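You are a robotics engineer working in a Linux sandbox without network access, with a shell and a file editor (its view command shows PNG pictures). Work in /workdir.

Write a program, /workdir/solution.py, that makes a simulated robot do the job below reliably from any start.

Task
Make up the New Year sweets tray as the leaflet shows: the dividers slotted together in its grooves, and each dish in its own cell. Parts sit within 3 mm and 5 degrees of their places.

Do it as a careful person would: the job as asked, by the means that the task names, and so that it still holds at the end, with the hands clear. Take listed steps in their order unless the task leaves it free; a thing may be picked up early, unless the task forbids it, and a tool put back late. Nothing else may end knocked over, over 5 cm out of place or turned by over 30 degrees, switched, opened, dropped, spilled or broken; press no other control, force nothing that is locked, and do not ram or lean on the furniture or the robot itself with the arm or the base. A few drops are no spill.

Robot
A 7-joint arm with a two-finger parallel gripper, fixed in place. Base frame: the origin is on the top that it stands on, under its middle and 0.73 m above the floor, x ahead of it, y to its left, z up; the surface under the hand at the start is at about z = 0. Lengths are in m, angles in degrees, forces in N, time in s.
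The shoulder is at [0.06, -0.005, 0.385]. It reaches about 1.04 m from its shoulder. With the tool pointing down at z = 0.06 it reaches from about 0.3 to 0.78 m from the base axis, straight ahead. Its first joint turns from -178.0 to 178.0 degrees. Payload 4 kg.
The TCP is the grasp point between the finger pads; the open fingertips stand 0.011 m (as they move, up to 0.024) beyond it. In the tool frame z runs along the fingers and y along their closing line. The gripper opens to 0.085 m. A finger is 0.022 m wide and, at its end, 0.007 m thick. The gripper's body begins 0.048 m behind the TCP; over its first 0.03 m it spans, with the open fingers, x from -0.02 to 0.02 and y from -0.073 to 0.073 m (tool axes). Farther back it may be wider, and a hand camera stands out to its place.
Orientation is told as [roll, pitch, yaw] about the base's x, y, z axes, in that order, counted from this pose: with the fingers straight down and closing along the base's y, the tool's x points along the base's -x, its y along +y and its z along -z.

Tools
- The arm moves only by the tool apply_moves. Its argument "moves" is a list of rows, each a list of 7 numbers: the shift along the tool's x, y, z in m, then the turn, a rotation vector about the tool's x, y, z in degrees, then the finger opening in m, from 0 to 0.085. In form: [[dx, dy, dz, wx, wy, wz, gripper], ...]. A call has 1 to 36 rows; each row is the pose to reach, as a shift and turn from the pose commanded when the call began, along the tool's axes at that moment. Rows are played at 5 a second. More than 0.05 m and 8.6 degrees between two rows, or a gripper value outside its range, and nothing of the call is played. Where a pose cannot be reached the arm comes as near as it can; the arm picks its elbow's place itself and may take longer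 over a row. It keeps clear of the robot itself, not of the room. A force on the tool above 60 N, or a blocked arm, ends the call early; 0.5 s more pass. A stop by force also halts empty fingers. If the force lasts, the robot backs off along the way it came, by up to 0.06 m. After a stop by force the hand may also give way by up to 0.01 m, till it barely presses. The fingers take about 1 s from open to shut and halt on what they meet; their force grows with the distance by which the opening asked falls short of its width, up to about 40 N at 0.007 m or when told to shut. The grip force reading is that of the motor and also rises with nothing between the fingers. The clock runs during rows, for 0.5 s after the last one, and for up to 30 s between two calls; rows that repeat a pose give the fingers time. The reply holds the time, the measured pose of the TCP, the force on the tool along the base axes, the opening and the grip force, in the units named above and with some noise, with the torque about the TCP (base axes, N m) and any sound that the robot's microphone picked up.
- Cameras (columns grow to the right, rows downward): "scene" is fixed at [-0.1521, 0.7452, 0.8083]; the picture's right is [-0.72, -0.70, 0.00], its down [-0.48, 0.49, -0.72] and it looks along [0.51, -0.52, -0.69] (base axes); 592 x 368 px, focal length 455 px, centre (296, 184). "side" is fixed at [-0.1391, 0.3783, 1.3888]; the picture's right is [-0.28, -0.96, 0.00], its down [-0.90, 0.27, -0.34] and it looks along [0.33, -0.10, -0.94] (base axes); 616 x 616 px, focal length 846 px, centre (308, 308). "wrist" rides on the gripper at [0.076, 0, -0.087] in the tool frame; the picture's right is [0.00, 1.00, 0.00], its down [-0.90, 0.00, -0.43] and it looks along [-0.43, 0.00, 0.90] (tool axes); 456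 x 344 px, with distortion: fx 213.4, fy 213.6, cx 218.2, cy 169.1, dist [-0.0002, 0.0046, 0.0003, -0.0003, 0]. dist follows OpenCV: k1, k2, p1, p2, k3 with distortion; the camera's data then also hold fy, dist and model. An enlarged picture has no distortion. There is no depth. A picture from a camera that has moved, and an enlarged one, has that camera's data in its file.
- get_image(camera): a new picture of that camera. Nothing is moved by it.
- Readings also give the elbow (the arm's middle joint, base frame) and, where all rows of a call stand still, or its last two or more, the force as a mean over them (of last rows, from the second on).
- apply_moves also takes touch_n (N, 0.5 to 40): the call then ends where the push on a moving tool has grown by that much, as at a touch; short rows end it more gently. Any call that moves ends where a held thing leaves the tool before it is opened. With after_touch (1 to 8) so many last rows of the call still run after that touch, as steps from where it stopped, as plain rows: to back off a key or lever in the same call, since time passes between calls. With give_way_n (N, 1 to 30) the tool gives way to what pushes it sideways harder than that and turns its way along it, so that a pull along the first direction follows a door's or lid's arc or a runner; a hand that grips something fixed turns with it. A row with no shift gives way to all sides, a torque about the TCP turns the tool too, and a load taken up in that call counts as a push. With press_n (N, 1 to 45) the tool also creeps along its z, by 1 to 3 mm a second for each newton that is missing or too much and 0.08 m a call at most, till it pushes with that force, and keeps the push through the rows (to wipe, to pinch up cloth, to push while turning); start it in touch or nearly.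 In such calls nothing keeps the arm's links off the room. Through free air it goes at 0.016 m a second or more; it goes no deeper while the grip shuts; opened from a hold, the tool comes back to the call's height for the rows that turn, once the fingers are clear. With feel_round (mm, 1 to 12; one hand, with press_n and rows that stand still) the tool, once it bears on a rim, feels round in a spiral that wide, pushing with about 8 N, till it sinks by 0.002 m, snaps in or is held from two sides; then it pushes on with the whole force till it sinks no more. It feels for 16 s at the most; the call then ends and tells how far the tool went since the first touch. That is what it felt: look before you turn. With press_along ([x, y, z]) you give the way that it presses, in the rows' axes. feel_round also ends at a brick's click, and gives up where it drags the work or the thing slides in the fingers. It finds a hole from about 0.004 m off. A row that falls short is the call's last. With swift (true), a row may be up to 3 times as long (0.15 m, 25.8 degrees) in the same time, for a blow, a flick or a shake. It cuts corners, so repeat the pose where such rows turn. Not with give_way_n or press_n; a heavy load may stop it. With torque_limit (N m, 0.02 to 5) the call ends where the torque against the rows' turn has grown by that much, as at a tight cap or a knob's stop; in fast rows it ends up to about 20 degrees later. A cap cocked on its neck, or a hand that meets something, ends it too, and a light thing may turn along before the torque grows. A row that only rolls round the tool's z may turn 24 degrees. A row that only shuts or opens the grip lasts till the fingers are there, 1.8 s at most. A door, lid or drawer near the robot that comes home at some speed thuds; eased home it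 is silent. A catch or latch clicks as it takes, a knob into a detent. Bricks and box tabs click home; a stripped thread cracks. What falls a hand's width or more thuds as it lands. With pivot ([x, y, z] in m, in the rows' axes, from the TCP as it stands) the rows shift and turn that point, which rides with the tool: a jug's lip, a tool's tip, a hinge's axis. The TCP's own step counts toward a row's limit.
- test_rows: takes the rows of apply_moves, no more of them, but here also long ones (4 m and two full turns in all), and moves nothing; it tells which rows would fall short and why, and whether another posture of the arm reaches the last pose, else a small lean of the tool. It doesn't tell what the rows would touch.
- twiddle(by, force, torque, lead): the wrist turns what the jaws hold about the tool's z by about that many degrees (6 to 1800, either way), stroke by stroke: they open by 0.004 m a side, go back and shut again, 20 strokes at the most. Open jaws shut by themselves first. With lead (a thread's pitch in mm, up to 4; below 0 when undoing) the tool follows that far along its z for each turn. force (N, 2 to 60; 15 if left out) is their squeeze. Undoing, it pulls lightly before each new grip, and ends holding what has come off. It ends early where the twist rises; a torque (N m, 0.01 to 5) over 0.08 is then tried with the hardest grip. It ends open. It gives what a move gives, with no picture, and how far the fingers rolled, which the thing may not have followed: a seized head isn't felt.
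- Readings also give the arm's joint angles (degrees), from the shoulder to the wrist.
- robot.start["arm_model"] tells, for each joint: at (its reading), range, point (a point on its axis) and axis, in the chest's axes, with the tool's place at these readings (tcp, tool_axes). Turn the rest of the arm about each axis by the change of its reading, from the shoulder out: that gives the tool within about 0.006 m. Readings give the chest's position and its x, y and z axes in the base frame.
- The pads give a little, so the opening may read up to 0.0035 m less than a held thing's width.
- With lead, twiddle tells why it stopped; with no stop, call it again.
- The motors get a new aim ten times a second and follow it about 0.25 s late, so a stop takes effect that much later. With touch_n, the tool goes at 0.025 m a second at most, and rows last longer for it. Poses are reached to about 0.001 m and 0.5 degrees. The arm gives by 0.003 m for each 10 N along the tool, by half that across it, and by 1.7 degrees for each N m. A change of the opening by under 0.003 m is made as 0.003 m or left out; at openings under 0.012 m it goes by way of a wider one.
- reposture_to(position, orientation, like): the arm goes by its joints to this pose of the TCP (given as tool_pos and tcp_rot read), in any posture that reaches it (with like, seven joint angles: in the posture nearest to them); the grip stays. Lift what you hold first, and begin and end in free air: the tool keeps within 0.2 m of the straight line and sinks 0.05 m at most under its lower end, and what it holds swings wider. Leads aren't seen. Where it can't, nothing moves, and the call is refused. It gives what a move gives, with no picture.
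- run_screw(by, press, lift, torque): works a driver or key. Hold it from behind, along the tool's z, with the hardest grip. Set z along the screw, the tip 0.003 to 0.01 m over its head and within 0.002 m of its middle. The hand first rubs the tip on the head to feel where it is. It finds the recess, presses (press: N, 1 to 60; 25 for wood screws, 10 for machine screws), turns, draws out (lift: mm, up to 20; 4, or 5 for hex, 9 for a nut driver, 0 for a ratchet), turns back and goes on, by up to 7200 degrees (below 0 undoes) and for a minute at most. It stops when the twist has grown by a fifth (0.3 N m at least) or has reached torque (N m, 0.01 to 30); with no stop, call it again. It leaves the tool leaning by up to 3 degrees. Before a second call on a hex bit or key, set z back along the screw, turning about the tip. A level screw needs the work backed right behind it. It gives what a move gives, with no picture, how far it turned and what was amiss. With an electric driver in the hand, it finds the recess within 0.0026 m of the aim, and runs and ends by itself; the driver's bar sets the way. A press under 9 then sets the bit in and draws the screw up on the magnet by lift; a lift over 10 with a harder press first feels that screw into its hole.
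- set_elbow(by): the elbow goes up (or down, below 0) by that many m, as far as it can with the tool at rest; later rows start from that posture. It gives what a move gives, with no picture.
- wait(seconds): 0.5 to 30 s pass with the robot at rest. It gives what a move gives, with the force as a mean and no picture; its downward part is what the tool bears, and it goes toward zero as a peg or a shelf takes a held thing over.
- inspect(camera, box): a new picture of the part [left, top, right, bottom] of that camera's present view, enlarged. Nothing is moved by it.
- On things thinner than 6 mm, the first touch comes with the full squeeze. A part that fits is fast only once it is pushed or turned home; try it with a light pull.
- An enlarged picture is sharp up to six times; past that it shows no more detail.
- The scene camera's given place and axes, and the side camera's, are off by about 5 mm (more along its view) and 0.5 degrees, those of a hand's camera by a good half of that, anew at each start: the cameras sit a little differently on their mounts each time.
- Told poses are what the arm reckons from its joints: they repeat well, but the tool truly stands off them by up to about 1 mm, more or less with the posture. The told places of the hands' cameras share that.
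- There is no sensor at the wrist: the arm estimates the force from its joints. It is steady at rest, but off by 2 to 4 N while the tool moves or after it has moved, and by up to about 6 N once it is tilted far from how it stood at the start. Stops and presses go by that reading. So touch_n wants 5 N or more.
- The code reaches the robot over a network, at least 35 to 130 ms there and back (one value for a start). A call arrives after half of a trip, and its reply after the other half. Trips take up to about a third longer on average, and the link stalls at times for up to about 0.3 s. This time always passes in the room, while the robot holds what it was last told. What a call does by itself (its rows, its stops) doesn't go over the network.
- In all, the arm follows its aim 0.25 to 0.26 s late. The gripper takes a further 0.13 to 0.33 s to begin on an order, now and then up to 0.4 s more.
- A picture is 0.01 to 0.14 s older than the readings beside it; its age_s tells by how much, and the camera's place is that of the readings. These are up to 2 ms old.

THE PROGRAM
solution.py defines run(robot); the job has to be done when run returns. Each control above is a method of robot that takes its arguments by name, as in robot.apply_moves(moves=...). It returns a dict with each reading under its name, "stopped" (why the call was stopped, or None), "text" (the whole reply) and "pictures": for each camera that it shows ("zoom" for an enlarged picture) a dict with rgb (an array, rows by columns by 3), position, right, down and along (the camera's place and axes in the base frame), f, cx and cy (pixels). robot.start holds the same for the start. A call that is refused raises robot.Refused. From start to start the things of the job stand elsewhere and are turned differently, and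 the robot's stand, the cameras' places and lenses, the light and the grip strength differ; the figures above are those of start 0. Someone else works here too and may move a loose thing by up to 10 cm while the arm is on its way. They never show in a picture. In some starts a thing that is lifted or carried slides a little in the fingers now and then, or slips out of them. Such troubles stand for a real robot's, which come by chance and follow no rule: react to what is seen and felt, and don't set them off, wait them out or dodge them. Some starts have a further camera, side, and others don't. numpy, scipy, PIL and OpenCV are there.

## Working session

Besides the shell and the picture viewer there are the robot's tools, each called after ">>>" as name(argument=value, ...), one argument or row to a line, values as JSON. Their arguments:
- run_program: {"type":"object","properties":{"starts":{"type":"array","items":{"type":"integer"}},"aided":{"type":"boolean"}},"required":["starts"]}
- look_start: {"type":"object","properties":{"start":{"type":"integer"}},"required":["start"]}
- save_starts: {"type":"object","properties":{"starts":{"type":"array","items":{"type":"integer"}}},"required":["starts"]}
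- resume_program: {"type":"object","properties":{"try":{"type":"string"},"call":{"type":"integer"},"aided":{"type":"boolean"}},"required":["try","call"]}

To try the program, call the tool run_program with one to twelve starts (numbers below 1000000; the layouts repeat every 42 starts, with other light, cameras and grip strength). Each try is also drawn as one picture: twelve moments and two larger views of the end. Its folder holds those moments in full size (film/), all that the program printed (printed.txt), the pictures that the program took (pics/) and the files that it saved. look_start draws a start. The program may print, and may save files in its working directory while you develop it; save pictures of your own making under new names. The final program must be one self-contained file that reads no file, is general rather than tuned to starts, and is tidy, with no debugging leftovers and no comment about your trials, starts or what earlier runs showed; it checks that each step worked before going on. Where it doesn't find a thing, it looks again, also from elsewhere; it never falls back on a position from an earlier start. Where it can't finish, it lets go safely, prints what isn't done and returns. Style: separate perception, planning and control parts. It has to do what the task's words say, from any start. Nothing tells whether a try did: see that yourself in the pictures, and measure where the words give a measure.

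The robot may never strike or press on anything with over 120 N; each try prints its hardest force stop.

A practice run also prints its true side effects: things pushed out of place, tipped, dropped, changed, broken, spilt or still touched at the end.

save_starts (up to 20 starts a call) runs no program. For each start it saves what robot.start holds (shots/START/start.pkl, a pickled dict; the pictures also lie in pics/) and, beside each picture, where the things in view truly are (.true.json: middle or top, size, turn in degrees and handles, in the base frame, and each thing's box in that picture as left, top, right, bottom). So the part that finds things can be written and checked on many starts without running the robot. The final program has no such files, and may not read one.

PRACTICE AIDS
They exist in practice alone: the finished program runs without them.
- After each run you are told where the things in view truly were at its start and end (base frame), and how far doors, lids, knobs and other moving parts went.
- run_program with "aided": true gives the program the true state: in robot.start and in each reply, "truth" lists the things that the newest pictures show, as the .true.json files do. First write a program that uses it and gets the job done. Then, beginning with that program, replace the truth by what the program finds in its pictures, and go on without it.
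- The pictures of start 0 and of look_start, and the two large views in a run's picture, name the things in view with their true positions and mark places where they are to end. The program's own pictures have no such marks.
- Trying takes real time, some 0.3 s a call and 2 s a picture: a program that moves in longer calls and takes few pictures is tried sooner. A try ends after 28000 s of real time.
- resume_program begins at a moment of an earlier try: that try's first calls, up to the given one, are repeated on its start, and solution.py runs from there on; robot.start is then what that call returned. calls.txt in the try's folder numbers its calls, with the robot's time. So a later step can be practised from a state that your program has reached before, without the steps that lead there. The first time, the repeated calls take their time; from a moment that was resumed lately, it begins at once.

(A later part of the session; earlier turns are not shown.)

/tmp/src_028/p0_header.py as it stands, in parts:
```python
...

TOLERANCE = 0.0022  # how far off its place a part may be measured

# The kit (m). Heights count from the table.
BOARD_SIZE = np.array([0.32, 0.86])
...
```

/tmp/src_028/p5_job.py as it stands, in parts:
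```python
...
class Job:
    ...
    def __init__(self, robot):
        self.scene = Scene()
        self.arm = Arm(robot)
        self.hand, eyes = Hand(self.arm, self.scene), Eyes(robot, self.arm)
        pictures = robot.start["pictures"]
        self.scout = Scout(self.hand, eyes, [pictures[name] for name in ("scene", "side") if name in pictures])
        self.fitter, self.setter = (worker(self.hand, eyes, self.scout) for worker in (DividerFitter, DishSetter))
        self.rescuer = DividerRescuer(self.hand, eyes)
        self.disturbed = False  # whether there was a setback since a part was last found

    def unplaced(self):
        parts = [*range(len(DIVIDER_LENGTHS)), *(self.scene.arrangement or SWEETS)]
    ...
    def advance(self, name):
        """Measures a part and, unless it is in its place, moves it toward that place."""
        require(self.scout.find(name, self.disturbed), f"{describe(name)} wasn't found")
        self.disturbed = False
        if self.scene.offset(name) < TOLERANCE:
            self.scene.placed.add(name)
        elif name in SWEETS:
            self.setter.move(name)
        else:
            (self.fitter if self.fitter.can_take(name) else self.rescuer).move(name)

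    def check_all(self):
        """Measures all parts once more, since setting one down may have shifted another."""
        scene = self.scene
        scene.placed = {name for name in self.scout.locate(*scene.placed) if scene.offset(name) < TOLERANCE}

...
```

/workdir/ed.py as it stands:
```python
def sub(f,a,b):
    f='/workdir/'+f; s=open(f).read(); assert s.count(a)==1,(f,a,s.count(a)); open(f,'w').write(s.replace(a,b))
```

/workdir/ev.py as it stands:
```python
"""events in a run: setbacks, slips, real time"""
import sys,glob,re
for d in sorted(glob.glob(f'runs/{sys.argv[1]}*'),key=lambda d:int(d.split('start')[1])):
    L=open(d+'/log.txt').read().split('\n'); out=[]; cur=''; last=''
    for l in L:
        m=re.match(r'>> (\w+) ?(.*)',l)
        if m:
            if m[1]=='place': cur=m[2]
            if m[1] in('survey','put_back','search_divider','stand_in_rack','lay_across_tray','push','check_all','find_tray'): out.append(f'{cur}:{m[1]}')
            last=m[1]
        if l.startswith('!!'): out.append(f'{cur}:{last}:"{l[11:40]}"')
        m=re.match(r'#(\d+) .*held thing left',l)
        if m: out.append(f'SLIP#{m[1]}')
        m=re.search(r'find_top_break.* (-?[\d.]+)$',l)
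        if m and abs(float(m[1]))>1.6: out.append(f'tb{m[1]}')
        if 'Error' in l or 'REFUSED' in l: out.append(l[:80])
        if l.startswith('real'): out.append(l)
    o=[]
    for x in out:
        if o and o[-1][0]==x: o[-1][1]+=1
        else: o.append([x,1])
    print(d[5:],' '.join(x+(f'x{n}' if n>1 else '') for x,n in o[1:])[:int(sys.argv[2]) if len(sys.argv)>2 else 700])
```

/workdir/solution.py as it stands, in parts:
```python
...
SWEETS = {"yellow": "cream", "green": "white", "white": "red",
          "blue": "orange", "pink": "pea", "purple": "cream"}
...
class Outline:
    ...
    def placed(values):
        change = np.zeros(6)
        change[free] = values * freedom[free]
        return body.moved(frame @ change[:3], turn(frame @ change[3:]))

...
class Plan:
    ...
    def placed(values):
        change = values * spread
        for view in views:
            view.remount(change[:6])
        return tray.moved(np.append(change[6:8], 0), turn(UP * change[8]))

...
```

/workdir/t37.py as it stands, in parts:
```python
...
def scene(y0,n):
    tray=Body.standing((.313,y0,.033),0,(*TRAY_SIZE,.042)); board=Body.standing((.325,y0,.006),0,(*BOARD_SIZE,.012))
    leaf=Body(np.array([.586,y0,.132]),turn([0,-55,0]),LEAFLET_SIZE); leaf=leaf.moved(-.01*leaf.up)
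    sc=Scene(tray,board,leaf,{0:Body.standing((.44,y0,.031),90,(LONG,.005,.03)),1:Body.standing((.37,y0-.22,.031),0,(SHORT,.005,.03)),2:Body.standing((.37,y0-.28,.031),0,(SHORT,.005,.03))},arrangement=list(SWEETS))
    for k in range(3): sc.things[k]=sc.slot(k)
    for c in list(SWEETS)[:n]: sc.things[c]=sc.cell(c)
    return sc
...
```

>>> run_program(
  starts=[26,28,30,31,32,44,46,47,69,71,75,79],
)

```text
start 26: the program ran to its end; ended at 507 s after 292 calls; force stops 0; side effects: none; picture: runs/028_start26/film.png
truly, at the start (base frame, m): long divider middle [0.44, 0.195, 0.031], turned -90.0 degrees; short divider middle [0.37, -0.025, 0.031], turned 0.0 degrees; short divider middle [0.37, -0.085, 0.031], turned 0.0 degrees; yellow sweets dish middle [0.315, 0.612, 0.034], turned -38.0 degrees; green sweets dish middle [0.425, -0.214, 0.034], turned -176.0 degrees; white sweets dish middle [0.34, 0.39, 0.034], turned -90.0 degrees; blue sweets dish middle [0.429, 0.48, 0.034], turned -49.0 degrees; pink sweets dish middle [0.43, 0.39, 0.034], turned -90.0 degrees; purple sweets dish middle [0.413, 0.579, 0.034], turned -81.0 degrees; lacquer sweets tray middle [0.313, 0.195, 0.033], turned -90.0 degrees; sweets board middle [0.325, 0.195, 0.013], turned -90.0 degrees
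truly, at the end (base frame, m): long divider middle [0.313, 0.195, 0.039], turned -90.0 degrees; short divider middle [0.314, 0.232, 0.039], turned 0.0 degrees; short divider middle [0.313, 0.158, 0.039], turned 0.0 degrees; yellow sweets dish middle [0.351, 0.27, 0.046], turned -53.0 degrees; green sweets dish middle [0.351, 0.195, 0.046], turned -116.0 degrees; white sweets dish middle [0.351, 0.121, 0.046], turned -91.0 degrees; blue sweets dish middle [0.276, 0.27, 0.046], turned -49.0 degrees; pink sweets dish middle [0.276, 0.195, 0.046], turned -90.0 degrees; purple sweets dish middle [0.276, 0.12, 0.046], turned -96.0 degrees; lacquer sweets tray middle [0.313, 0.195, 0.033], turned -90.0 degrees; sweets board middle [0.325, 0.195, 0.013], turned -90.0 degrees; sweets tray leaflet middle [0.59, 0.195, 0.133], turned -90.0 degrees
truly, parts that move: herb spinner crank turns from 0 (shut) to 360 (open) degrees: -0 at the start, -0 to -0 on the way, -0 at the end
The dividers and the dishes are in their places.

start 28: the program ran to its end; ended at 657 s after 367 calls; force stops 0; side effects: none; picture: runs/028_start28/film.png
truly, at the start (base frame, m): long divider middle [0.44, 0.195, 0.031], turned -90.0 degrees; short divider middle [0.37, -0.025, 0.031], turned 0.0 degrees; short divider middle [0.37, -0.085, 0.031], turned 0.0 degrees; yellow sweets dish middle [0.43, 0.48, 0.034], turned -90.0 degrees; green sweets dish middle [0.434, -0.176, 0.034], turned 175.0 degrees; white sweets dish middle [0.34, 0.39, 0.034], turned -90.0 degrees; blue sweets dish middle [0.372, 0.611, 0.034], turned -77.0 degrees; pink sweets dish middle [0.43, 0.366, 0.034], turned 176.0 degrees; purple sweets dish middle [0.348, 0.467, 0.034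], turned 3.0 degrees; sweets tray leaflet middle [0.59, 0.195, 0.133], turned -90.0 degrees
truly, at the end (base frame, m): long divider middle [0.313, 0.195, 0.039], turned -90.0 degrees; short divider middle [0.314, 0.232, 0.039], turned 0.0 degrees; short divider middle [0.313, 0.158, 0.039], turned 0.0 degrees; yellow sweets dish middle [0.35, 0.27, 0.046], turned -109.0 degrees; green sweets dish middle [0.35, 0.194, 0.046], turned -125.0 degrees; white sweets dish middle [0.35, 0.12, 0.046], turned -90.0 degrees; blue sweets dish middle [0.276, 0.27, 0.046], turned -95.0 degrees; pink sweets dish middle [0.277, 0.195, 0.046], turned 173.0 degrees; purple sweets dish middle [0.275, 0.12, 0.046], turned -102.0 degrees; lacquer sweets tray middle [0.313, 0.195, 0.033], turned -90.0 degrees; sweets board middle [0.325, 0.195, 0.013], turned -90.0 degrees; sweets tray leaflet middle [0.59, 0.195, 0.133], turned -90.0 degrees
truly, parts that move: herb spinner crank turns from 0 (shut) to 360 (open) degrees: -0 at the start, -0 to -0 on the way, -0 at the end
The dividers and the dishes are in their places.

start 30: the program ran to its end; ended at 724 s after 394 calls; force stops 0; side effects: none; picture: runs/028_start30/film.png
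truly, at the start (base frame, m): long divider middle [0.44, 0.245, 0.031], turned -90.0 degrees; short divider middle [0.37, 0.025, 0.031], turned 0.0 degrees; short divider middle [0.37, -0.035, 0.031], turned 0.0 degrees; yellow sweets dish middle [0.332, 0.604, 0.034], turned -7.0 degrees; green sweets dish middle [0.369, -0.154, 0.034], turned 77.0 degrees; white sweets dish middle [0.34, 0.44, 0.034], turned -90.0 degrees; blue sweets dish middle [0.414, 0.695, 0.028], turned 171.0 degrees; pink sweets dish middle [0.43, 0.44, 0.034], turned -90.0 degrees; purple sweets dish middle [0.32, 0.523, 0.034], turned -94.0 degrees; lacquer sweets tray middle [0.313, 0.245, 0.033], turned -90.0 degrees; sweets board middle [0.325, 0.245, 0.013], turned -90.0 degrees
truly, at the end (base frame, m): long divider middle [0.313, 0.245, 0.039], turned -90.0 degrees; short divider middle [0.314, 0.282, 0.039], turned 0.0 degrees; short divider middle [0.313, 0.207, 0.039], turned 0.0 degrees; yellow sweets dish middle [0.351, 0.321, 0.046], turned -21.0 degrees; green sweets dish middle [0.351, 0.245, 0.046], turned 141.0 degrees; white sweets dish middle [0.351, 0.17, 0.046], turned -90.0 degrees; blue sweets dish middle [0.276, 0.32, 0.046], turned -145.0 degrees; pink sweets dish middle [0.276, 0.245, 0.046], turned -84.0 degrees; purple sweets dish middle [0.277, 0.17, 0.046], turned 27.0 degrees; lacquer sweets tray middle [0.313, 0.245, 0.033], turned -90.0 degrees; sweets board middle [0.325, 0.245, 0.013], turned -90.0 degrees; sweets tray leaflet middle [0.59, 0.245, 0.133], turned -90.0 degrees
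The dividers and the dishes are in their places.

start 31: the program ran to its end; ended at 537 s after 310 calls; force stops 0; side effects: none; picture: runs/028_start31/film.png
truly, at the start (base frame, m): long divider middle [0.44, 0.145, 0.031], turned -90.0 degrees; short divider middle [0.37, -0.075, 0.031], turned 0.0 degrees; short divider middle [0.37, -0.135, 0.031], turned 0.0 degrees; yellow sweets dish middle [0.426, 0.463, 0.034], turned 56.0 degrees; green sweets dish middle [0.305, -0.215, 0.034], turned 78.0 degrees; white sweets dish middle [0.34, 0.34, 0.034], turned -90.0 degrees; blue sweets dish middle [0.306, 0.51, 0.034], turned -34.0 degrees; pink sweets dish middle [0.43, 0.34, 0.034], turned -90.0 degrees; purple sweets dish middle [0.34, 0.43, 0.034], turned -90.0 degrees; sweets tray leaflet middle [0.59, 0.145, 0.133], turned -90.0 degrees
truly, at the end (base frame, m): long divider middle [0.313, 0.144, 0.039], turned -90.0 degrees; short divider middle [0.313, 0.182, 0.039], turned 0.0 degrees; short divider middle [0.313, 0.107, 0.039], turned 0.0 degrees; yellow sweets dish middle [0.351, 0.22, 0.046], turned 56.0 degrees; green sweets dish middle [0.351, 0.145, 0.046], turned 78.0 degrees; white sweets dish middle [0.351, 0.07, 0.046], turned -90.0 degrees; blue sweets dish middle [0.276, 0.22, 0.046], turned -49.0 degrees; pink sweets dish middle [0.276, 0.145, 0.046], turned -95.0 degrees; purple sweets dish middle [0.276, 0.07, 0.046], turned -89.0 degrees; lacquer sweets tray middle [0.313, 0.145, 0.033], turned -90.0 degrees; sweets board middle [0.325, 0.145, 0.013], turned -90.0 degrees; sweets tray leaflet middle [0.59, 0.145, 0.133], turned -90.0 degrees
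The dividers and the dishes are in their places.

start 32: the program ran to its end; ended at 508 s after 290 calls; force stops 0; side effects: none; picture: runs/028_start32/film.png
truly, at the start (base frame, m): long divider middle [0.44, 0.195, 0.031], turned -90.0 degrees; short divider middle [0.37, -0.025, 0.031], turned 0.0 degrees; short divider middle [0.37, -0.085, 0.031], turned 0.0 degrees; yellow sweets dish middle [0.43, 0.48, 0.034], turned -90.0 degrees; green sweets dish middle [0.433, -0.145, 0.034], turned -149.0 degrees; white sweets dish middle [0.331, 0.368, 0.034], turned 171.0 degrees; blue sweets dish middle [0.442, 0.621, 0.034], turned 170.0 degrees; pink sweets dish middle [0.434, 0.403, 0.034], turned -87.0 degrees; purple sweets dish middle [0.341, 0.501, 0.034], turned -52.0 degrees; sweets tray leaflet middle [0.592, 0.199, 0.133], turned -91.0 degrees; lacquer sweets tray middle [0.313, 0.195, 0.033], turned -90.0 degrees; sweets board middle [0.325, 0.195, 0.013], turned -90.0 degrees
truly, at the end (base frame, m): long divider middle [0.313, 0.195, 0.039], turned -90.0 degrees; short divider middle [0.314, 0.157, 0.039], turned 0.0 degrees; short divider middle [0.313, 0.233, 0.039], turned 0.0 degrees; yellow sweets dish middle [0.351, 0.27, 0.046], turned -90.0 degrees; green sweets dish middle [0.352, 0.195, 0.046], turned -90.0 degrees; white sweets dish middle [0.351, 0.12, 0.046], turned 171.0 degrees; blue sweets dish middle [0.275, 0.27, 0.046], turned 155.0 degrees; pink sweets dish middle [0.276, 0.195, 0.046], turned -87.0 degrees; purple sweets dish middle [0.276, 0.12, 0.046], turned -67.0 degrees; lacquer sweets tray middle [0.313, 0.195, 0.033], turned -90.0 degrees; sweets board middle [0.325, 0.195, 0.013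], turned -90.0 degrees; sweets tray leaflet middle [0.592, 0.199, 0.133], turned -91.0 degrees
truly, parts that move: herb spinner crank turns from 0 (shut) to 360 (open) degrees: -0 at the start, -0 to -0 on the way, -0 at the end
The dividers and the dishes are in their places.

start 44: the program ran to its end; ended at 581 s after 329 calls; force stops 0; side effects: none; picture: runs/028_start44/film.png
truly, at the start (base frame, m): long divider middle [0.44, 0.295, 0.031], turned -90.0 degrees; short divider middle [0.37, 0.075, 0.031], turned 0.0 degrees; short divider middle [0.37, 0.015, 0.031], turned 0.0 degrees; yellow sweets dish middle [0.412, 0.78, 0.027], turned -1.0 degrees; green sweets dish middle [0.421, -0.075, 0.034], turned -156.0 degrees; white sweets dish middle [0.34, 0.49, 0.034], turned -90.0 degrees; blue sweets dish middle [0.321, 0.581, 0.034], turned -68.0 degrees; pink sweets dish middle [0.42, 0.482, 0.034], turned -155.0 degrees; purple sweets dish middle [0.311, 0.67, 0.034], turned 57.0 degrees; lacquer sweets tray middle [0.313, 0.295, 0.033], turned -90.0 degrees; sweets board middle [0.325, 0.295, 0.013], turned -90.0 degrees; sweets tray leaflet middle [0.59, 0.295, 0.133], turned -90.0 degrees
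truly, at the end (base frame, m): long divider middle [0.313, 0.295, 0.039], turned -90.0 degrees; short divider middle [0.314, 0.257, 0.039], turned 0.0 degrees; short divider middle [0.314, 0.332, 0.039], turned 0.0 degrees; yellow sweets dish middle [0.351, 0.371, 0.046], turned -146.0 degrees; green sweets dish middle [0.351, 0.295, 0.046], turned -111.0 degrees; white sweets dish middle [0.35, 0.22, 0.046], turned -90.0 degrees; blue sweets dish middle [0.276, 0.37, 0.046], turned -83.0 degrees; pink sweets dish middle [0.276, 0.295, 0.046], turned -155.0 degrees; purple sweets dish middle [0.277, 0.22, 0.046], turned 43.0 degrees; lacquer sweets tray middle [0.313, 0.295, 0.033], turned -90.0 degrees; sweets board middle [0.325, 0.295, 0.013], turned -90.0 degrees; sweets tray leaflet middle [0.59, 0.295, 0.133], turned -90.0 degrees
truly, parts that move: herb spinner crank turns from 0 (shut) to 360 (open) degrees: -0 at the start, -0 to -0 on the way, -0 at the end; spinner basket turns from 0 (shut) to 360 (open) degrees: -0 at the start, -0 to -0 on the way, -0 at the end
The dividers and the dishes are in their places.

start 46: the program ran to its end; ended at 641 s after 354 calls; force stops 0; side effects: none; picture: runs/028_start46/film.png
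truly, at the start (base frame, m): long divider middle [0.44, 0.245, 0.031], turned -90.0 degrees; short divider middle [0.37, 0.025, 0.031], turned 0.0 degrees; short divider middle [0.37, -0.035, 0.031], turned 0.0 degrees; yellow sweets dish middle [0.43, 0.53, 0.034], turned -90.0 degrees; green sweets dish middle [0.42, -0.181, 0.034], turned -17.0 degrees; white sweets dish middle [0.34, 0.44, 0.034], turned -90.0 degrees; blue sweets dish middle [0.349, 0.729, 0.027], turned 4.0 degrees; pink sweets dish middle [0.43, 0.44, 0.034], turned -90.0 degrees; purple sweets dish middle [0.312, 0.586, 0.034], turned 167.0 degrees; sweets tray leaflet middle [0.59, 0.245, 0.133], turned -90.0 degrees; lacquer sweets tray middle [0.313, 0.245, 0.033], turned -90.0 degrees; sweets board middle [0.325, 0.245, 0.013], turned -90.0 degrees
truly, at the end (base frame, m): long divider middle [0.313, 0.245, 0.039], turned -90.0 degrees; short divider middle [0.313, 0.283, 0.039], turned 0.0 degrees; short divider middle [0.313, 0.207, 0.039], turned 0.0 degrees; yellow sweets dish middle [0.351, 0.32, 0.046], turned -91.0 degrees; green sweets dish middle [0.351, 0.245, 0.046], turned 53.0 degrees; white sweets dish middle [0.351, 0.169, 0.046], turned -90.0 degrees; blue sweets dish middle [0.276, 0.32, 0.046], turned 124.0 degrees; pink sweets dish middle [0.276, 0.245, 0.046], turned -90.0 degrees; purple sweets dish middle [0.276, 0.169, 0.046], turned 151.0 degrees; lacquer sweets tray middle [0.313, 0.245, 0.033], turned -90.0 degrees; sweets board middle [0.325, 0.245, 0.013], turned -90.0 degrees; sweets tray leaflet middle [0.59, 0.245, 0.133], turned -90.0 degrees
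The dividers and the dishes are in their places.

start 47: the program ran to its end; ended at 626 s after 349 calls; force stops 0; side effects: none; picture: runs/028_start47/film.png
truly, at the start (base frame, m): long divider middle [0.44, 0.145, 0.031], turned -90.0 degrees; short divider middle [0.37, -0.075, 0.031], turned 0.0 degrees; short divider middle [0.37, -0.135, 0.031], turned 0.0 degrees; yellow sweets dish middle [0.449, 0.517, 0.034], turned 25.0 degrees; green sweets dish middle [0.319, -0.195, 0.034], turned -167.0 degrees; white sweets dish middle [0.304, 0.333, 0.034], turned -153.0 degrees; blue sweets dish middle [0.35, 0.456, 0.034], turned 25.0 degrees; pink sweets dish middle [0.43, 0.34, 0.034], turned -90.0 degrees; purple sweets dish middle [0.339, 0.627, 0.027], turned -2.0 degrees; lacquer sweets tray middle [0.313, 0.145, 0.033], turned -90.0 degrees; sweets tray leaflet middle [0.59, 0.145, 0.133], turned -90.0 degrees; sweets board middle [0.325, 0.145, 0.013], turned -90.0 degrees
truly, at the end (base frame, m): long divider middle [0.313, 0.145, 0.039], turned -90.0 degrees; short divider middle [0.314, 0.183, 0.039], turned 0.0 degrees; short divider middle [0.313, 0.107, 0.039], turned 0.0 degrees; yellow sweets dish middle [0.352, 0.22, 0.046], turned 28.0 degrees; green sweets dish middle [0.352, 0.145, 0.046], turned -169.0 degrees; white sweets dish middle [0.352, 0.07, 0.046], turned -153.0 degrees; blue sweets dish middle [0.277, 0.22, 0.046], turned 25.0 degrees; pink sweets dish middle [0.276, 0.145, 0.046], turned -90.0 degrees; purple sweets dish middle [0.276, 0.07, 0.046], turned 70.0 degrees; lacquer sweets tray middle [0.313, 0.145, 0.033], turned -90.0 degrees; sweets board middle [0.325, 0.145, 0.013],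 turned -90.0 degrees; sweets tray leaflet middle [0.59, 0.145, 0.133], turned -90.0 degrees
truly, parts that move: herb spinner crank turns from 0 (shut) to 360 (open) degrees: -0 at the start, -0 to -0 on the way, -0 at the end; spinner basket turns from 0 (shut) to 360 (open) degrees: -0 at the start, -0 to -0 on the way, -0 at the end
The dividers and the dishes are in their places.

start 69: the program ran to its end; ended at 567 s after 315 calls; force stops 0; side effects: none; picture: runs/028_start69/film.png
truly, at the start (base frame, m): long divider middle [0.44, 0.295, 0.031], turned -90.0 degrees; short divider middle [0.37, 0.075, 0.031], turned 0.0 degrees; short divider middle [0.37, 0.015, 0.031], turned 0.0 degrees; yellow sweets dish middle [0.43, 0.559, 0.034], turned 68.0 degrees; green sweets dish middle [0.342, -0.188, 0.027], turned 180.0 degrees; white sweets dish middle [0.34, 0.49, 0.034], turned -90.0 degrees; blue sweets dish middle [0.41, 0.67, 0.034], turned -90.0 degrees; pink sweets dish middle [0.437, 0.467, 0.034], turned 6.0 degrees; purple sweets dish middle [0.329, 0.664, 0.034], turned -134.0 degrees; lacquer sweets tray middle [0.313, 0.295, 0.033], turned -90.0 degrees; sweets board middle [0.325, 0.295, 0.013], turned -90.0 degrees; sweets tray leaflet middle [0.59, 0.295, 0.133], turned -90.0 degrees
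truly, at the end (base frame, m): long divider middle [0.313, 0.295, 0.039], turned -90.0 degrees; short divider middle [0.313, 0.332, 0.039], turned 0.0 degrees; short divider middle [0.314, 0.257, 0.039], turned 0.0 degrees; yellow sweets dish middle [0.351, 0.371, 0.046], turned 68.0 degrees; green sweets dish middle [0.351, 0.295, 0.046], turned 176.0 degrees; white sweets dish middle [0.351, 0.22, 0.046], turned -105.0 degrees; blue sweets dish middle [0.275, 0.371, 0.046], turned -90.0 degrees; pink sweets dish middle [0.276, 0.294, 0.046], turned 6.0 degrees; purple sweets dish middle [0.275, 0.221, 0.046], turned -149.0 degrees; lacquer sweets tray middle [0.313, 0.295, 0.033], turned -90.0 degrees; sweets board middle [0.325, 0.295, 0.013], turned -90.0 degrees; sweets tray leaflet middle [0.59, 0.295, 0.133], turned -90.0 degrees
truly, parts that move: herb spinner crank turns from 0 (shut) to 360 (open) degrees: -0 at the start, -0 to -0 on the way, -0 at the end
The dividers and the dishes are in their places.

start 71: the program ran to its end; ended at 560 s after 321 calls; force stops 0; side effects: none; picture: runs/028_start71/film.png
truly, at the start (base frame, m): long divider middle [0.44, 0.245, 0.031], turned -90.0 degrees; short divider middle [0.37, 0.025, 0.031], turned 0.0 degrees; short divider middle [0.37, -0.035, 0.031], turned 0.0 degrees; yellow sweets dish middle [0.336, 0.642, 0.034], turned 26.0 degrees; green sweets dish middle [0.301, -0.236, 0.027], turned -5.0 degrees; white sweets dish middle [0.34, 0.44, 0.034], turned -90.0 degrees; blue sweets dish middle [0.43, 0.636, 0.034], turned 148.0 degrees; pink sweets dish middle [0.43, 0.44, 0.034], turned -90.0 degrees; purple sweets dish middle [0.34, 0.53, 0.034], turned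 -90.0 degrees; lacquer sweets tray middle [0.313, 0.245, 0.033], turned -90.0 degrees; sweets board middle [0.325, 0.245, 0.013], turned -90.0 degrees
truly, at the end (base frame, m): long divider middle [0.313, 0.245, 0.039], turned -90.0 degrees; short divider middle [0.314, 0.283, 0.039], turned 0.0 degrees; short divider middle [0.313, 0.207, 0.039], turned 0.0 degrees; yellow sweets dish middle [0.352, 0.318, 0.046], turned 11.0 degrees; green sweets dish middle [0.35, 0.244, 0.046], turned -102.0 degrees; white sweets dish middle [0.35, 0.169, 0.046], turned -91.0 degrees; blue sweets dish middle [0.276, 0.319, 0.046], turned 132.0 degrees; pink sweets dish middle [0.276, 0.244, 0.046], turned -90.0 degrees; purple sweets dish middle [0.276, 0.169, 0.046], turned -105.0 degrees; lacquer sweets tray middle [0.313, 0.245, 0.033], turned -90.0 degrees; sweets board middle [0.325, 0.245, 0.013], turned -90.0 degrees; sweets tray leaflet middle [0.59, 0.245, 0.133], turned -90.0 degrees
truly, parts that move: herb spinner crank turns from 0 (shut) to 360 (open) degrees: -0 at the start, -0 to -0 on the way, -0 at the end
The dividers and the dishes are in their places.

start 75: the program ran to its end; ended at 566 s after 313 calls; force stops 0; side effects: none; picture: runs/028_start75/film.png
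truly, at the start (base frame, m): long divider middle [0.44, 0.295, 0.031], turned -90.0 degrees; short divider middle [0.37, 0.075, 0.031], turned 0.0 degrees; short divider middle [0.37, 0.015, 0.031], turned 0.0 degrees; yellow sweets dish middle [0.328, 0.685, 0.034], turned -127.0 degrees; green sweets dish middle [0.442, -0.19, 0.027], turned 3.0 degrees; white sweets dish middle [0.314, 0.497, 0.034], turned -74.0 degrees; blue sweets dish middle [0.43, 0.607, 0.034], turned 114.0 degrees; pink sweets dish middle [0.43, 0.49, 0.034], turned -90.0 degrees; purple sweets dish middle [0.341, 0.604, 0.034], turned -179.0 degrees; lacquer sweets tray middle [0.313, 0.295, 0.033], turned -90.0 degrees; sweets board middle [0.325, 0.295, 0.013], turned -90.0 degrees; sweets tray leaflet middle [0.59, 0.295, 0.133], turned -90.0 degrees
truly, at the end (base frame, m): long divider middle [0.313, 0.295, 0.039], turned -90.0 degrees; short divider middle [0.313, 0.333, 0.039], turned 0.0 degrees; short divider middle [0.313, 0.258, 0.039], turned 0.0 degrees; yellow sweets dish middle [0.351, 0.37, 0.046], turned 128.0 degrees; green sweets dish middle [0.351, 0.295, 0.046], turned -34.0 degrees; white sweets dish middle [0.351, 0.22, 0.046], turned -89.0 degrees; blue sweets dish middle [0.276, 0.37, 0.046], turned 99.0 degrees; pink sweets dish middle [0.276, 0.294, 0.046], turned -90.0 degrees; purple sweets dish middle [0.277, 0.22, 0.046], turned 166.0 degrees; lacquer sweets tray middle [0.313, 0.295, 0.033], turned -90.0 degrees; sweets board middle [0.325, 0.295, 0.013], turned -90.0 degrees; sweets tray leaflet middle [0.59, 0.295, 0.133], turned -90.0 degrees
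truly, parts that move: herb spinner crank turns from 0 (shut) to 360 (open) degrees: -0 at the start, -0 to -0 on the way, -0 at the end
The dividers and the dishes are in their places.

start 79: the program ran to its end; ended at 647 s after 359 calls; force stops 0; side effects: none; picture: runs/028_start79/film.png
truly, at the start (base frame, m): long divider middle [0.44, 0.245, 0.031], turned -90.0 degrees; short divider middle [0.37, 0.025, 0.031], turned 0.0 degrees; short divider middle [0.37, -0.035, 0.031], turned 0.0 degrees; yellow sweets dish middle [0.43, 0.53, 0.034], turned -90.0 degrees; green sweets dish middle [0.319, -0.152, 0.034], turned 89.0 degrees; white sweets dish middle [0.304, 0.425, 0.034], turned -100.0 degrees; blue sweets dish middle [0.371, 0.728, 0.027], turned 3.0 degrees; pink sweets dish middle [0.43, 0.44, 0.034], turned -90.0 degrees; purple sweets dish middle [0.32, 0.551, 0.034], turned 26.0 degrees; sweets tray leaflet middle [0.592, 0.258, 0.133], turned -90.0 degrees; lacquer sweets tray middle [0.313, 0.245, 0.033], turned -90.0 degrees; sweets board middle [0.325, 0.245, 0.013], turned -90.0 degrees
truly, at the end (base frame, m): long divider middle [0.313, 0.245, 0.039], turned -90.0 degrees; short divider middle [0.313, 0.283, 0.039], turned 0.0 degrees; short divider middle [0.314, 0.208, 0.039], turned 0.0 degrees; yellow sweets dish middle [0.351, 0.32, 0.046], turned -90.0 degrees; green sweets dish middle [0.35, 0.244, 0.046], turned 149.0 degrees; white sweets dish middle [0.35, 0.17, 0.046], turned -115.0 degrees; blue sweets dish middle [0.275, 0.32, 0.046], turned 26.0 degrees; pink sweets dish middle [0.276, 0.244, 0.046], turned -90.0 degrees; purple sweets dish middle [0.276, 0.17, 0.046], turned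 11.0 degrees; lacquer sweets tray middle [0.313, 0.245, 0.033], turned -90.0 degrees; sweets board middle [0.325, 0.245, 0.013], turned -90.0 degrees; sweets tray leaflet middle [0.592, 0.258, 0.133], turned -90.0 degrees
truly, parts that move: herb spinner crank turns from 0 (shut) to 360 (open) degrees: -0 at the start, -0 to -0 on the way, -0 at the end; spinner basket turns from 0 (shut) to 360 (open) degrees: -0 at the start, -0 to -0 on the way, -0 at the end
The dividers and the dishes are in their places.
```

```bash
cd /workdir && python3 ev.py 028 200 | head -80; for d in runs/028_*; do echo $d $(grep "offset" $d/log.txt | tail -9 | awk '{print $2":"$3}'); done
```

```text
028_start26 :survey purple:check_all real 879 cpu 46
028_start28 :survey SLIP#131 yellow:take:"it slipped out of the fingers" SLIP#265 blue:take:"it slipped out of the fingers" purple:check_all real 1128 cpu 59
028_start30 :survey SLIP#287 purple:take:"it slipped out of the fingers" purple:survey purple:check_all real 1252 cpu 79
028_start31 :survey purple:pick:"it isn't where it was" purple:survey purple:check_all real 1014 cpu 56
028_start32 :survey purple:check_all real 969 cpu 49
028_start44 :survey purple:check_all real 1064 cpu 56
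028_start46 :survey green:pick:"it isn't where it was" green:survey purple:check_all real 1141 cpu 81
028_start47 :survey SLIP#127 yellow:take:"it slipped out of the fingers" purple:check_all real 1097 cpu 58
028_start69 :survey green:locate:"the way was blocked" purple:check_all real 1010 cpu 57
028_start71 :survey purple:check_all real 1053 cpu 52
028_start75 :survey purple:check_all real 1014 cpu 52
028_start79 :survey SLIP#70 1:take:"it slipped out of the fingers" 1:search_divider purple:check_all real 1119 cpu 61
runs/028_start26 0:0.95 1:0.65 2:0.89 green:0.55 purple:0.69 pink:0.26 white:0.67 yellow:0.68 blue:0.15
runs/028_start28 0:0.56 1:1.11 2:1.15 blue:0.81 white:0.14 yellow:0.66 purple:0.80 green:0.77 pink:1.35
runs/028_start30 0:0.90 1:1.55 2:1.12 green:0.65 yellow:1.36 pink:0.06 white:0.47 blue:0.62 purple:0.75
runs/028_start31 0:0.67 1:0.40 2:0.58 pink:0.64 purple:0.27 white:0.33 green:0.70 yellow:0.72 blue:0.66
runs/028_start32 0:1.43 1:0.74 2:0.69 purple:0.69 pink:0.31 blue:0.40 green:1.60 white:1.13 yellow:0.38
runs/028_start44 0:0.46 1:1.91 2:1.92 blue:0.20 purple:1.41 white:0.45 yellow:1.49 pink:0.51 green:0.18
runs/028_start46 0:0.63 1:0.89 2:0.67 yellow:0.73 blue:0.49 pink:0.58 white:0.74 purple:0.93 green:0.30
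runs/028_start47 0:0.94 1:0.54 2:1.14 white:1.50 green:1.34 blue:0.75 purple:0.43 pink:0.52 yellow:1.15
runs/028_start69 0:1.28 1:0.83 2:0.63 green:0.24 blue:1.16 yellow:1.02 purple:0.75 white:0.40 pink:0.60
runs/028_start71 0:0.87 1:1.47 2:1.34 purple:1.16 blue:0.28 pink:1.07 green:1.25 yellow:1.84 white:1.16
runs/028_start75 0:1.16 1:1.66 2:1.56 green:0.50 yellow:0.89 blue:0.77 pink:0.54 white:0.52 purple:1.23
runs/028_start79 0:0.79 1:0.65 2:0.36 yellow:0.57 green:0.70 white:0.65 blue:1.21 pink:0.51 purple:0.10
```

View /workdir/runs/028_start71/film.png

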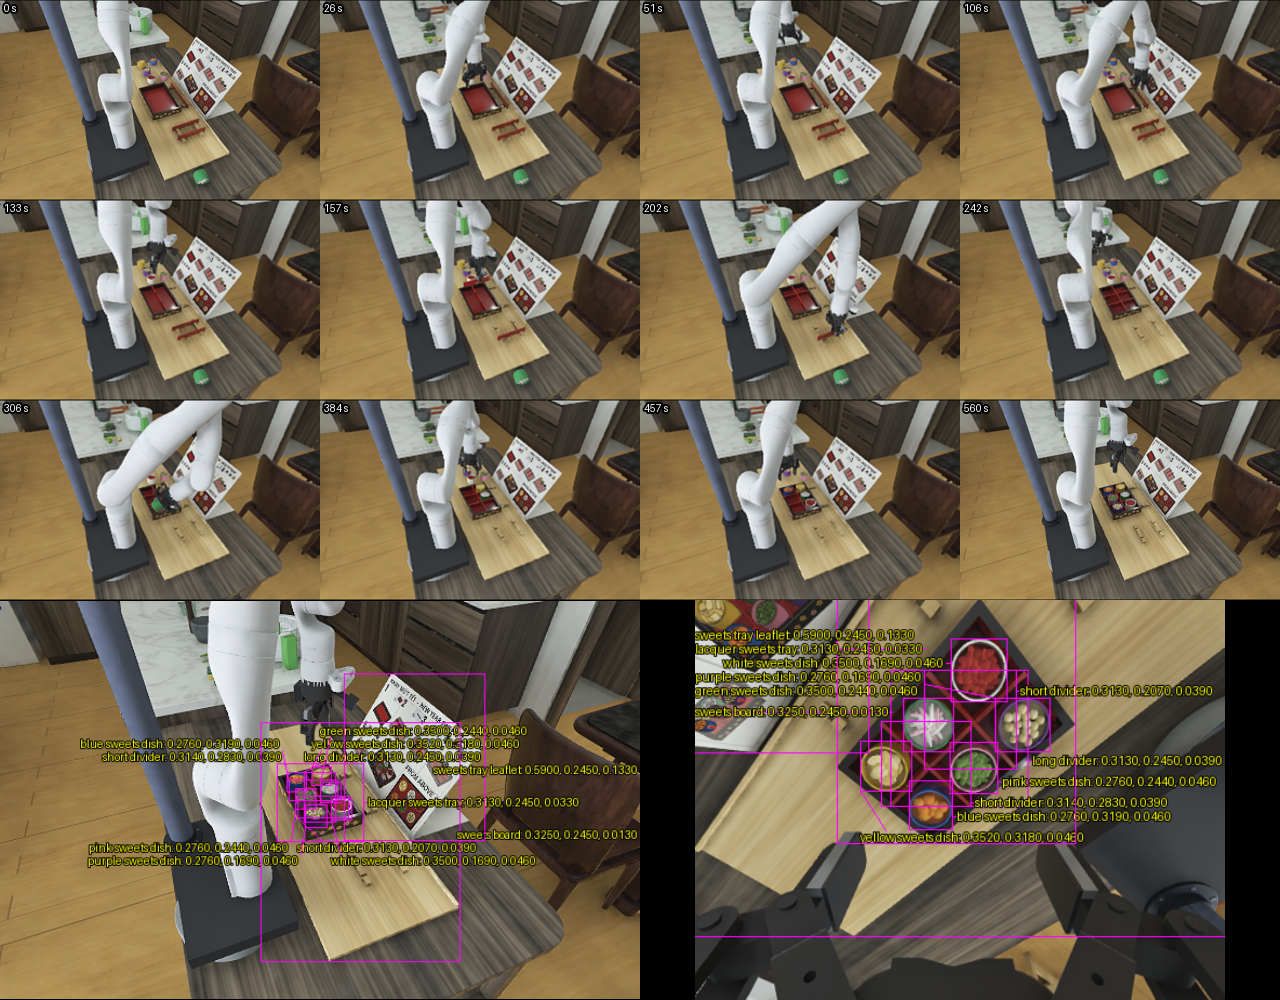

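```bash
cd /workdir && grep -n -A48 ">> place yellow" runs/028_start71/log.txt | cut -c1-170 | grep -v "insp" ; grep -A40 ">> check_all" runs/028_start71/log.txt | grep -E "spot|fit" | cut -c1-150; for d in runs/028_*; do echo $d; awk '/>> (move|advance) (yellow|green|white|blue|pink|purple)/{c=$3} /offset (yellow|green|white|blue|pink|purple)/{ if ($3<10) printf "%s:%s ", substr($2,1,2),$3} />> check_all/{printf "| "}' $d/log.txt; echo; done
```

```text
212:>> place yellow
213->> advance yellow
214->> locate yellow
215-#120 t234 n15 [336.4 642.1 147.1] [0.0,0.2,-45.3] F[0,1,0] w85.1/0  
218-#123 t240 n24 [336.1 641.8 146.7] [0.0,-0.1,167.0] F[0,-2,0] w85.1/0  
219-#124 t242 n7 [336.1 642.4 147.7] [0.2,0.1,134.9] F[-1,0,0] w85.1/0  
222-   spot yellow c0.77 [335.2 641.5 34.0] y0.00 t0.0@0 
223-   offset yellow 322.66
224->> move yellow
225->> choose_move yellow
226-#127 test every row is in reach 
227->> pick yellow
228-#128 t248 n19 [335.3 641.1 95.0] [0.2,0.0,-120.2] F[0,0,1] w70.3/0  
230-   fit pick yellow share 1.00 d[0.2 0.4 0.0] [335.5 641.9 34.0] y0.00 t0.0@0 
231->> take yellow
232-#130 t250 n8T [335.5 641.3 60.2] [0.2,0.0,-120.3] F[-1,1,1] w70.3/0  
233-#131 t252 n3 [335.5 641.4 60.5] [0.2,0.0,-119.8] F[-1,1,1] w54.4/27  
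234-#132 t254 n5 [335.3 642.3 110.3] [0.2,0.1,-119.8] F[-1,0,-1] w54.4/27  
235-#133 t257 n14 [350.0 318.6 126.9] [-0.3,-0.1,-135.3] F[0,0,0] w54.4/27  
236->> measure_held yellow
238-   fit measure_held yellow share 0.92 d[-0.1 -0.5 -0.4] [349.7 319.2 100.9] y-15.50 t0.7@1 
239->> set_down
240-#135 t258 n3 [349.2 318.1 111.7] [0.2,0.2,-135.2] F[0,0,0] w54.4/27  
241-#136 t262 n15T [350.2 318.3 69.5] [0.1,0.2,-135.2] F[0,0,-2] w54.4/27  
242->> let_go
243-#137 t263 n3 [350.4 318.7 70.0] [0.1,0.2,-135.2] F[0,0,-1] w70.3/0  
244-#138 t265 n5 [350.1 318.4 105.2] [0.2,0.2,-135.2] F[0,0,0] w70.3/0  
245->> advance yellow
246->> locate yellow
247-#139 t269 n19 [350.0 319.0 157.1] [-0.4,0.0,135.1] F[-1,-1,2] w85.1/0  
250-#142 t275 n24 [350.0 319.1 157.4] [0.1,0.1,-77.3] F[0,1,0] w85.1/0  
251-#143 t277 n7 [350.3 318.9 157.0] [0.2,0.1,-45.3] F[0,1,0] w85.1/0  
254->> follow_tray
255-   fit fit_tray tray_contours share 1.00 d[-0.3 0.3 0.0] [312.1 244.5 33.0] y-0.14 t0.0@0 
256-   spot yellow c0.76 [351.4 318.1 46.0] y0.00 t0.0@0 
257-   offset yellow 2.03
258->> place green
259->> advance green
260->> locate green
   fit fit_tray tray_contours share 0.99 d[-0.0 -0.3 0.0] [312.7 244.0 33.0] y-0.20 t0.0@0 
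   fit fit_divider divider_contours share 0.90 d[3.0 0.8 1.4] [313.1 242.8 39.3] y-90.17 t0.2@118 
   fit fit_divider divider_contours share 0.81 d[-1.8 0.6 0.6] [312.3 281.9 40.1] y-0.19 t0.2@-0 
   fit fit_divider divider_contours share 0.95 d[-1.3 -0.2 0.2] [311.7 206.3 40.1] y-0.29 t0.2@-1 
   spot purple c0.71 [274.8 168.0 46.0] y0.00 t0.0@0 
   spot blue c0.67 [275.6 318.9 46.0] y0.00 t0.0@0 
   spot pink c0.46 [275.3 243.1 46.0] y0.00 t0.0@0 
   spot green c0.74 [349.5 242.9 46.0] y0.00 t0.0@0 
   spot yellow c0.73 [352.0 317.8 46.0] y0.00 t0.0@0 
   spot white c0.72 [349.6 167.8 46.0] y0.00 t0.0@0 
runs/028_start26
ye:0.50 gr:0.45 wh:0.64 bl:0.30 pi:0.17 pu:0.59 | gr:0.55 pu:0.69 pi:0.26 wh:0.67 ye:0.68 bl:0.15 
runs/028_start28
ye:0.78 gr:0.92 wh:0.15 bl:0.58 pi:1.39 pu:0.87 | bl:0.81 wh:0.14 ye:0.66 pu:0.80 gr:0.77 pi:1.35 
runs/028_start30
ye:0.93 gr:0.64 wh:0.39 bl:0.57 pi:0.12 pu:0.71 | gr:0.65 ye:1.36 pi:0.06 wh:0.47 bl:0.62 pu:0.75 
runs/028_start31
ye:0.45 gr:0.62 wh:0.21 bl:0.67 pi:0.57 pu:0.39 | pi:0.64 pu:0.27 wh:0.33 gr:0.70 ye:0.72 bl:0.66 
runs/028_start32
ye:0.35 gr:1.53 wh:0.99 bl:0.33 pi:0.24 pu:0.63 | pu:0.69 pi:0.31 bl:0.40 gr:1.60 wh:1.13 ye:0.38 
runs/028_start44
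ye:1.07 gr:0.62 wh:0.34 bl:0.12 pi:0.44 pu:1.34 | bl:0.20 pu:1.41 wh:0.45 ye:1.49 pi:0.51 gr:0.18 
runs/028_start46
ye:0.35 gr:0.29 wh:0.70 bl:0.35 pi:0.62 pu:0.84 | ye:0.73 bl:0.49 pi:0.58 wh:0.74 pu:0.93 gr:0.30 
runs/028_start47
ye:0.95 gr:1.24 wh:1.38 bl:0.62 pi:0.40 pu:0.51 | wh:1.50 gr:1.34 bl:0.75 pu:0.43 pi:0.52 ye:1.15 
runs/028_start69
ye:0.99 gr:0.30 wh:0.47 bl:1.14 pi:0.68 pu:0.57 | gr:0.24 bl:1.16 ye:1.02 pu:0.75 wh:0.40 pi:0.60 
runs/028_start71
ye:2.03 gr:1.29 wh:0.92 bl:0.20 pi:1.11 pu:0.95 | pu:1.16 bl:0.28 pi:1.07 gr:1.25 ye:1.84 wh:1.16 
runs/028_start75
ye:0.56 gr:0.49 wh:0.57 bl:0.81 pi:0.53 pu:1.34 | gr:0.50 ye:0.89 bl:0.77 pi:0.54 wh:0.52 pu:1.23 
runs/028_start79
ye:0.46 gr:0.74 wh:0.66 bl:1.24 pi:0.56 pu:0.24 | ye:0.57 gr:0.70 wh:0.65 bl:1.21 pi:0.51 pu:0.10 
```

```bash
cd /workdir && grep -n -B10 -A10 "SETBACK" runs/028_start69/log.txt | cut -c1-260; grep -n -B6 -A22 "SETBACK" runs/028_start46/log.txt | cut -c1-170 | grep -v insp; grep -n -B6 -A22 "SETBACK" runs/028_start31/log.txt | cut -c1-170 | grep -v insp
```

```text
280->> let_go
281-#158 t309 n3 [208.2 504.3 53.2] [0.0,44.2,180.0] F[2,1,1] w70.5/0  
282-#159 t310 n5 [183.1 504.6 75.7] [0.0,44.2,180.0] F[2,2,0] w70.5/0  
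283->> advance green
284->> locate green
285-#160 t314 n15 [217.1 504.5 148.5] [-0.1,0.0,135.1] F[0,0,1] w85.3/0  
286-#161 insp  
287-#162 insp  
288-#163 t319 n21 [216.7 504.5 147.7] [0.0,-0.1,-75.2] F[2,0,0] w85.3/0  
289-#164 t321 n6 [216.6 504.6 148.0] [0.1,0.0,-59.2] F[0,2,0] w85.3/0  out of reach, approached as far as the arm can: row 3 (row 3: joint 7 at its end (1 is at the shoulder); short by 0.0 m and 7.0 degrees) 
290:!! SETBACK the way was blocked
291-#165 t322 n5 [215.3 503.3 275.1] [0.1,0.3,-59.7] F[-1,1,0] w85.3/0  out of reach, approached as far as the arm can: row 4 (row 4: joint 6, 7 at its end (1 is at the shoulder); short by 0.012 m and 0.0 degrees) 
292-#166 t338 n0 [301.7 452.2 286.4] [0.0,0.3,0.1] F[-1,2,0] w85.3/0  
293-#167 insp  
294-#168 insp  
295-   spot green c0.78 [217.5 504.7 34.0] y0.00 t0.0@0 
296-   offset green 248.82
297->> move green
298->> choose_move green
299-#169 test every row is in reach 
300->> pick green
263->> choose_move green
264-#148 test every row is in reach 
265->> pick green
266-#149 t291 n23 [420.6 -181.7 95.4] [0.3,-0.2,165.0] F[3,0,-3] w70.3/0  
268-   fit pick green share 0.00 d[0.0 0.0 0.0] [420.3 -181.5 34.0] y0.00 t0.0@0 
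269:!! SETBACK it isn't where it was
270->> recover
271-#151 t292 n5 [420.3 -181.4 130.1] [0.3,-0.1,164.9] F[2,0,-1] w70.3/0  
272->> advance green
273->> survey
274-#152 t298 n25 [307.9 649.0 262.0] [0.0,4.1,-110.1] F[2,0,0] w85.1/0  
276-#154 t301 n9 [313.7 444.6 262.7] [0.2,0.2,-110.0] F[2,1,0] w85.1/0  
278-#156 t304 n11 [313.0 195.6 262.2] [0.0,-0.1,-110.0] F[0,2,0] w85.1/0  
280-#158 t307 n11 [313.2 -55.1 261.9] [0.0,-0.1,-110.0] F[0,1,-1] w85.1/0  
282-   spot pink c0.58 [431.3 438.8 34.0] y0.00 t0.0@0 
283-   spot blue c0.92 [350.1 728.7 46.3] y178.65 t100.1@-92 
284-   spot white c0.69 [340.3 438.7 34.0] y0.00 t0.0@0 
285-   spot purple c0.66 [312.9 586.8 34.0] y0.00 t0.0@0 
286-   spot green c0.77 [407.9 -123.9 32.8] y0.28 t11.8@104 
287->> locate green
288-#160 t329 n9 [407.9 -124.1 146.0] [-0.1,-0.1,-134.9] F[2,0,0] w85.1/0  
291-#163 t335 n24 [407.9 -124.5 145.9] [-0.1,0.0,76.9] F[1,2,1] w85.1/0  
445->> choose_move purple
446-#250 test every row is in reach 
447->> pick purple
448-#251 t463 n15 [344.7 437.0 94.6] [0.1,-10.1,-120.1] F[2,0,2] w70.4/0  
450-   fit pick purple share 0.00 d[0.0 0.0 0.0] [340.5 429.8 34.0] y0.00 t0.0@0 
451:!! SETBACK it isn't where it was
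452->> recover
453-#253 t465 n5 [347.6 442.3 129.1] [0.1,-10.0,-120.1] F[0,1,1] w70.4/0  
454->> advance purple
455->> survey
456-#254 t468 n9 [313.2 565.5 262.5] [0.0,-0.1,-110.1] F[2,0,0] w85.3/0  
458-#256 t470 n9 [313.5 344.7 261.5] [-0.1,0.0,-110.1] F[0,1,2] w85.3/0  
460-#258 t473 n11 [313.3 95.0 261.2] [0.0,-0.1,-110.1] F[0,0,2] w85.3/0  
462-#260 t476 n11 [314.8 -155.8 261.5] [-0.1,0.1,-110.0] F[1,1,1] w85.3/0  
464-   spot purple c0.69 [274.8 379.0 34.0] y0.00 t0.0@0 
465->> locate purple
466-#262 t484 n17 [274.3 379.7 147.5] [0.1,0.1,-45.0] F[0,0,0] w85.3/0  
469-#265 t490 n24 [274.7 378.7 147.3] [0.0,0.1,167.3] F[2,-1,2] w85.3/0  
470-#266 t492 n7 [274.3 379.1 147.4] [0.1,-0.1,135.1] F[1,0,2] w85.3/0  
473-   spot purple c0.74 [274.6 378.6 34.0] y0.00 t0.0@0 
```

```bash
cd /workdir && python3 - <<'E'
from ed import sub
sub('src/p0_header.py','TOLERANCE = 0.0022  # how far off its place a part may be measured\n',
 'TOLERANCE = 0.0022  # how far off its place a part may be measured\nWELL_PLACED = 0.0017  # a dish that is farther off is set down once more\n')
sub('src/p5_job.py','''        self.disturbed = False  # whether there was a setback since a part was last found
''','''        self.disturbed = False  # whether there was a setback since a part was last found
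        self.corrected = set()  # the dishes that have had their second go
''')
sub('src/p5_job.py','''        if self.scene.offset(name) < TOLERANCE:
            self.scene.placed.add(name)
''','''        if self.accept(name):
            self.scene.placed.add(name)
''')
sub('src/p5_job.py','''    def check_all(self):''','''    def accept(self, name):
        """Whether a part may stay as it is. A dish that is only just in its place gets a second go."""
        offset = self.scene.offset(name)
        if name in SWEETS and name not in self.corrected and WELL_PLACED < offset < TOLERANCE:
            self.corrected.add(name)
            return False
        return offset < TOLERANCE

    def check_all(self):''')
E
cat > x_redo.py <<'E'

WELL_PLACED=0.0
E
cat src/p*.py dev.py x_redo.py > solution.py; python3 -m py_compile solution.py
```

```text
(no output)
```

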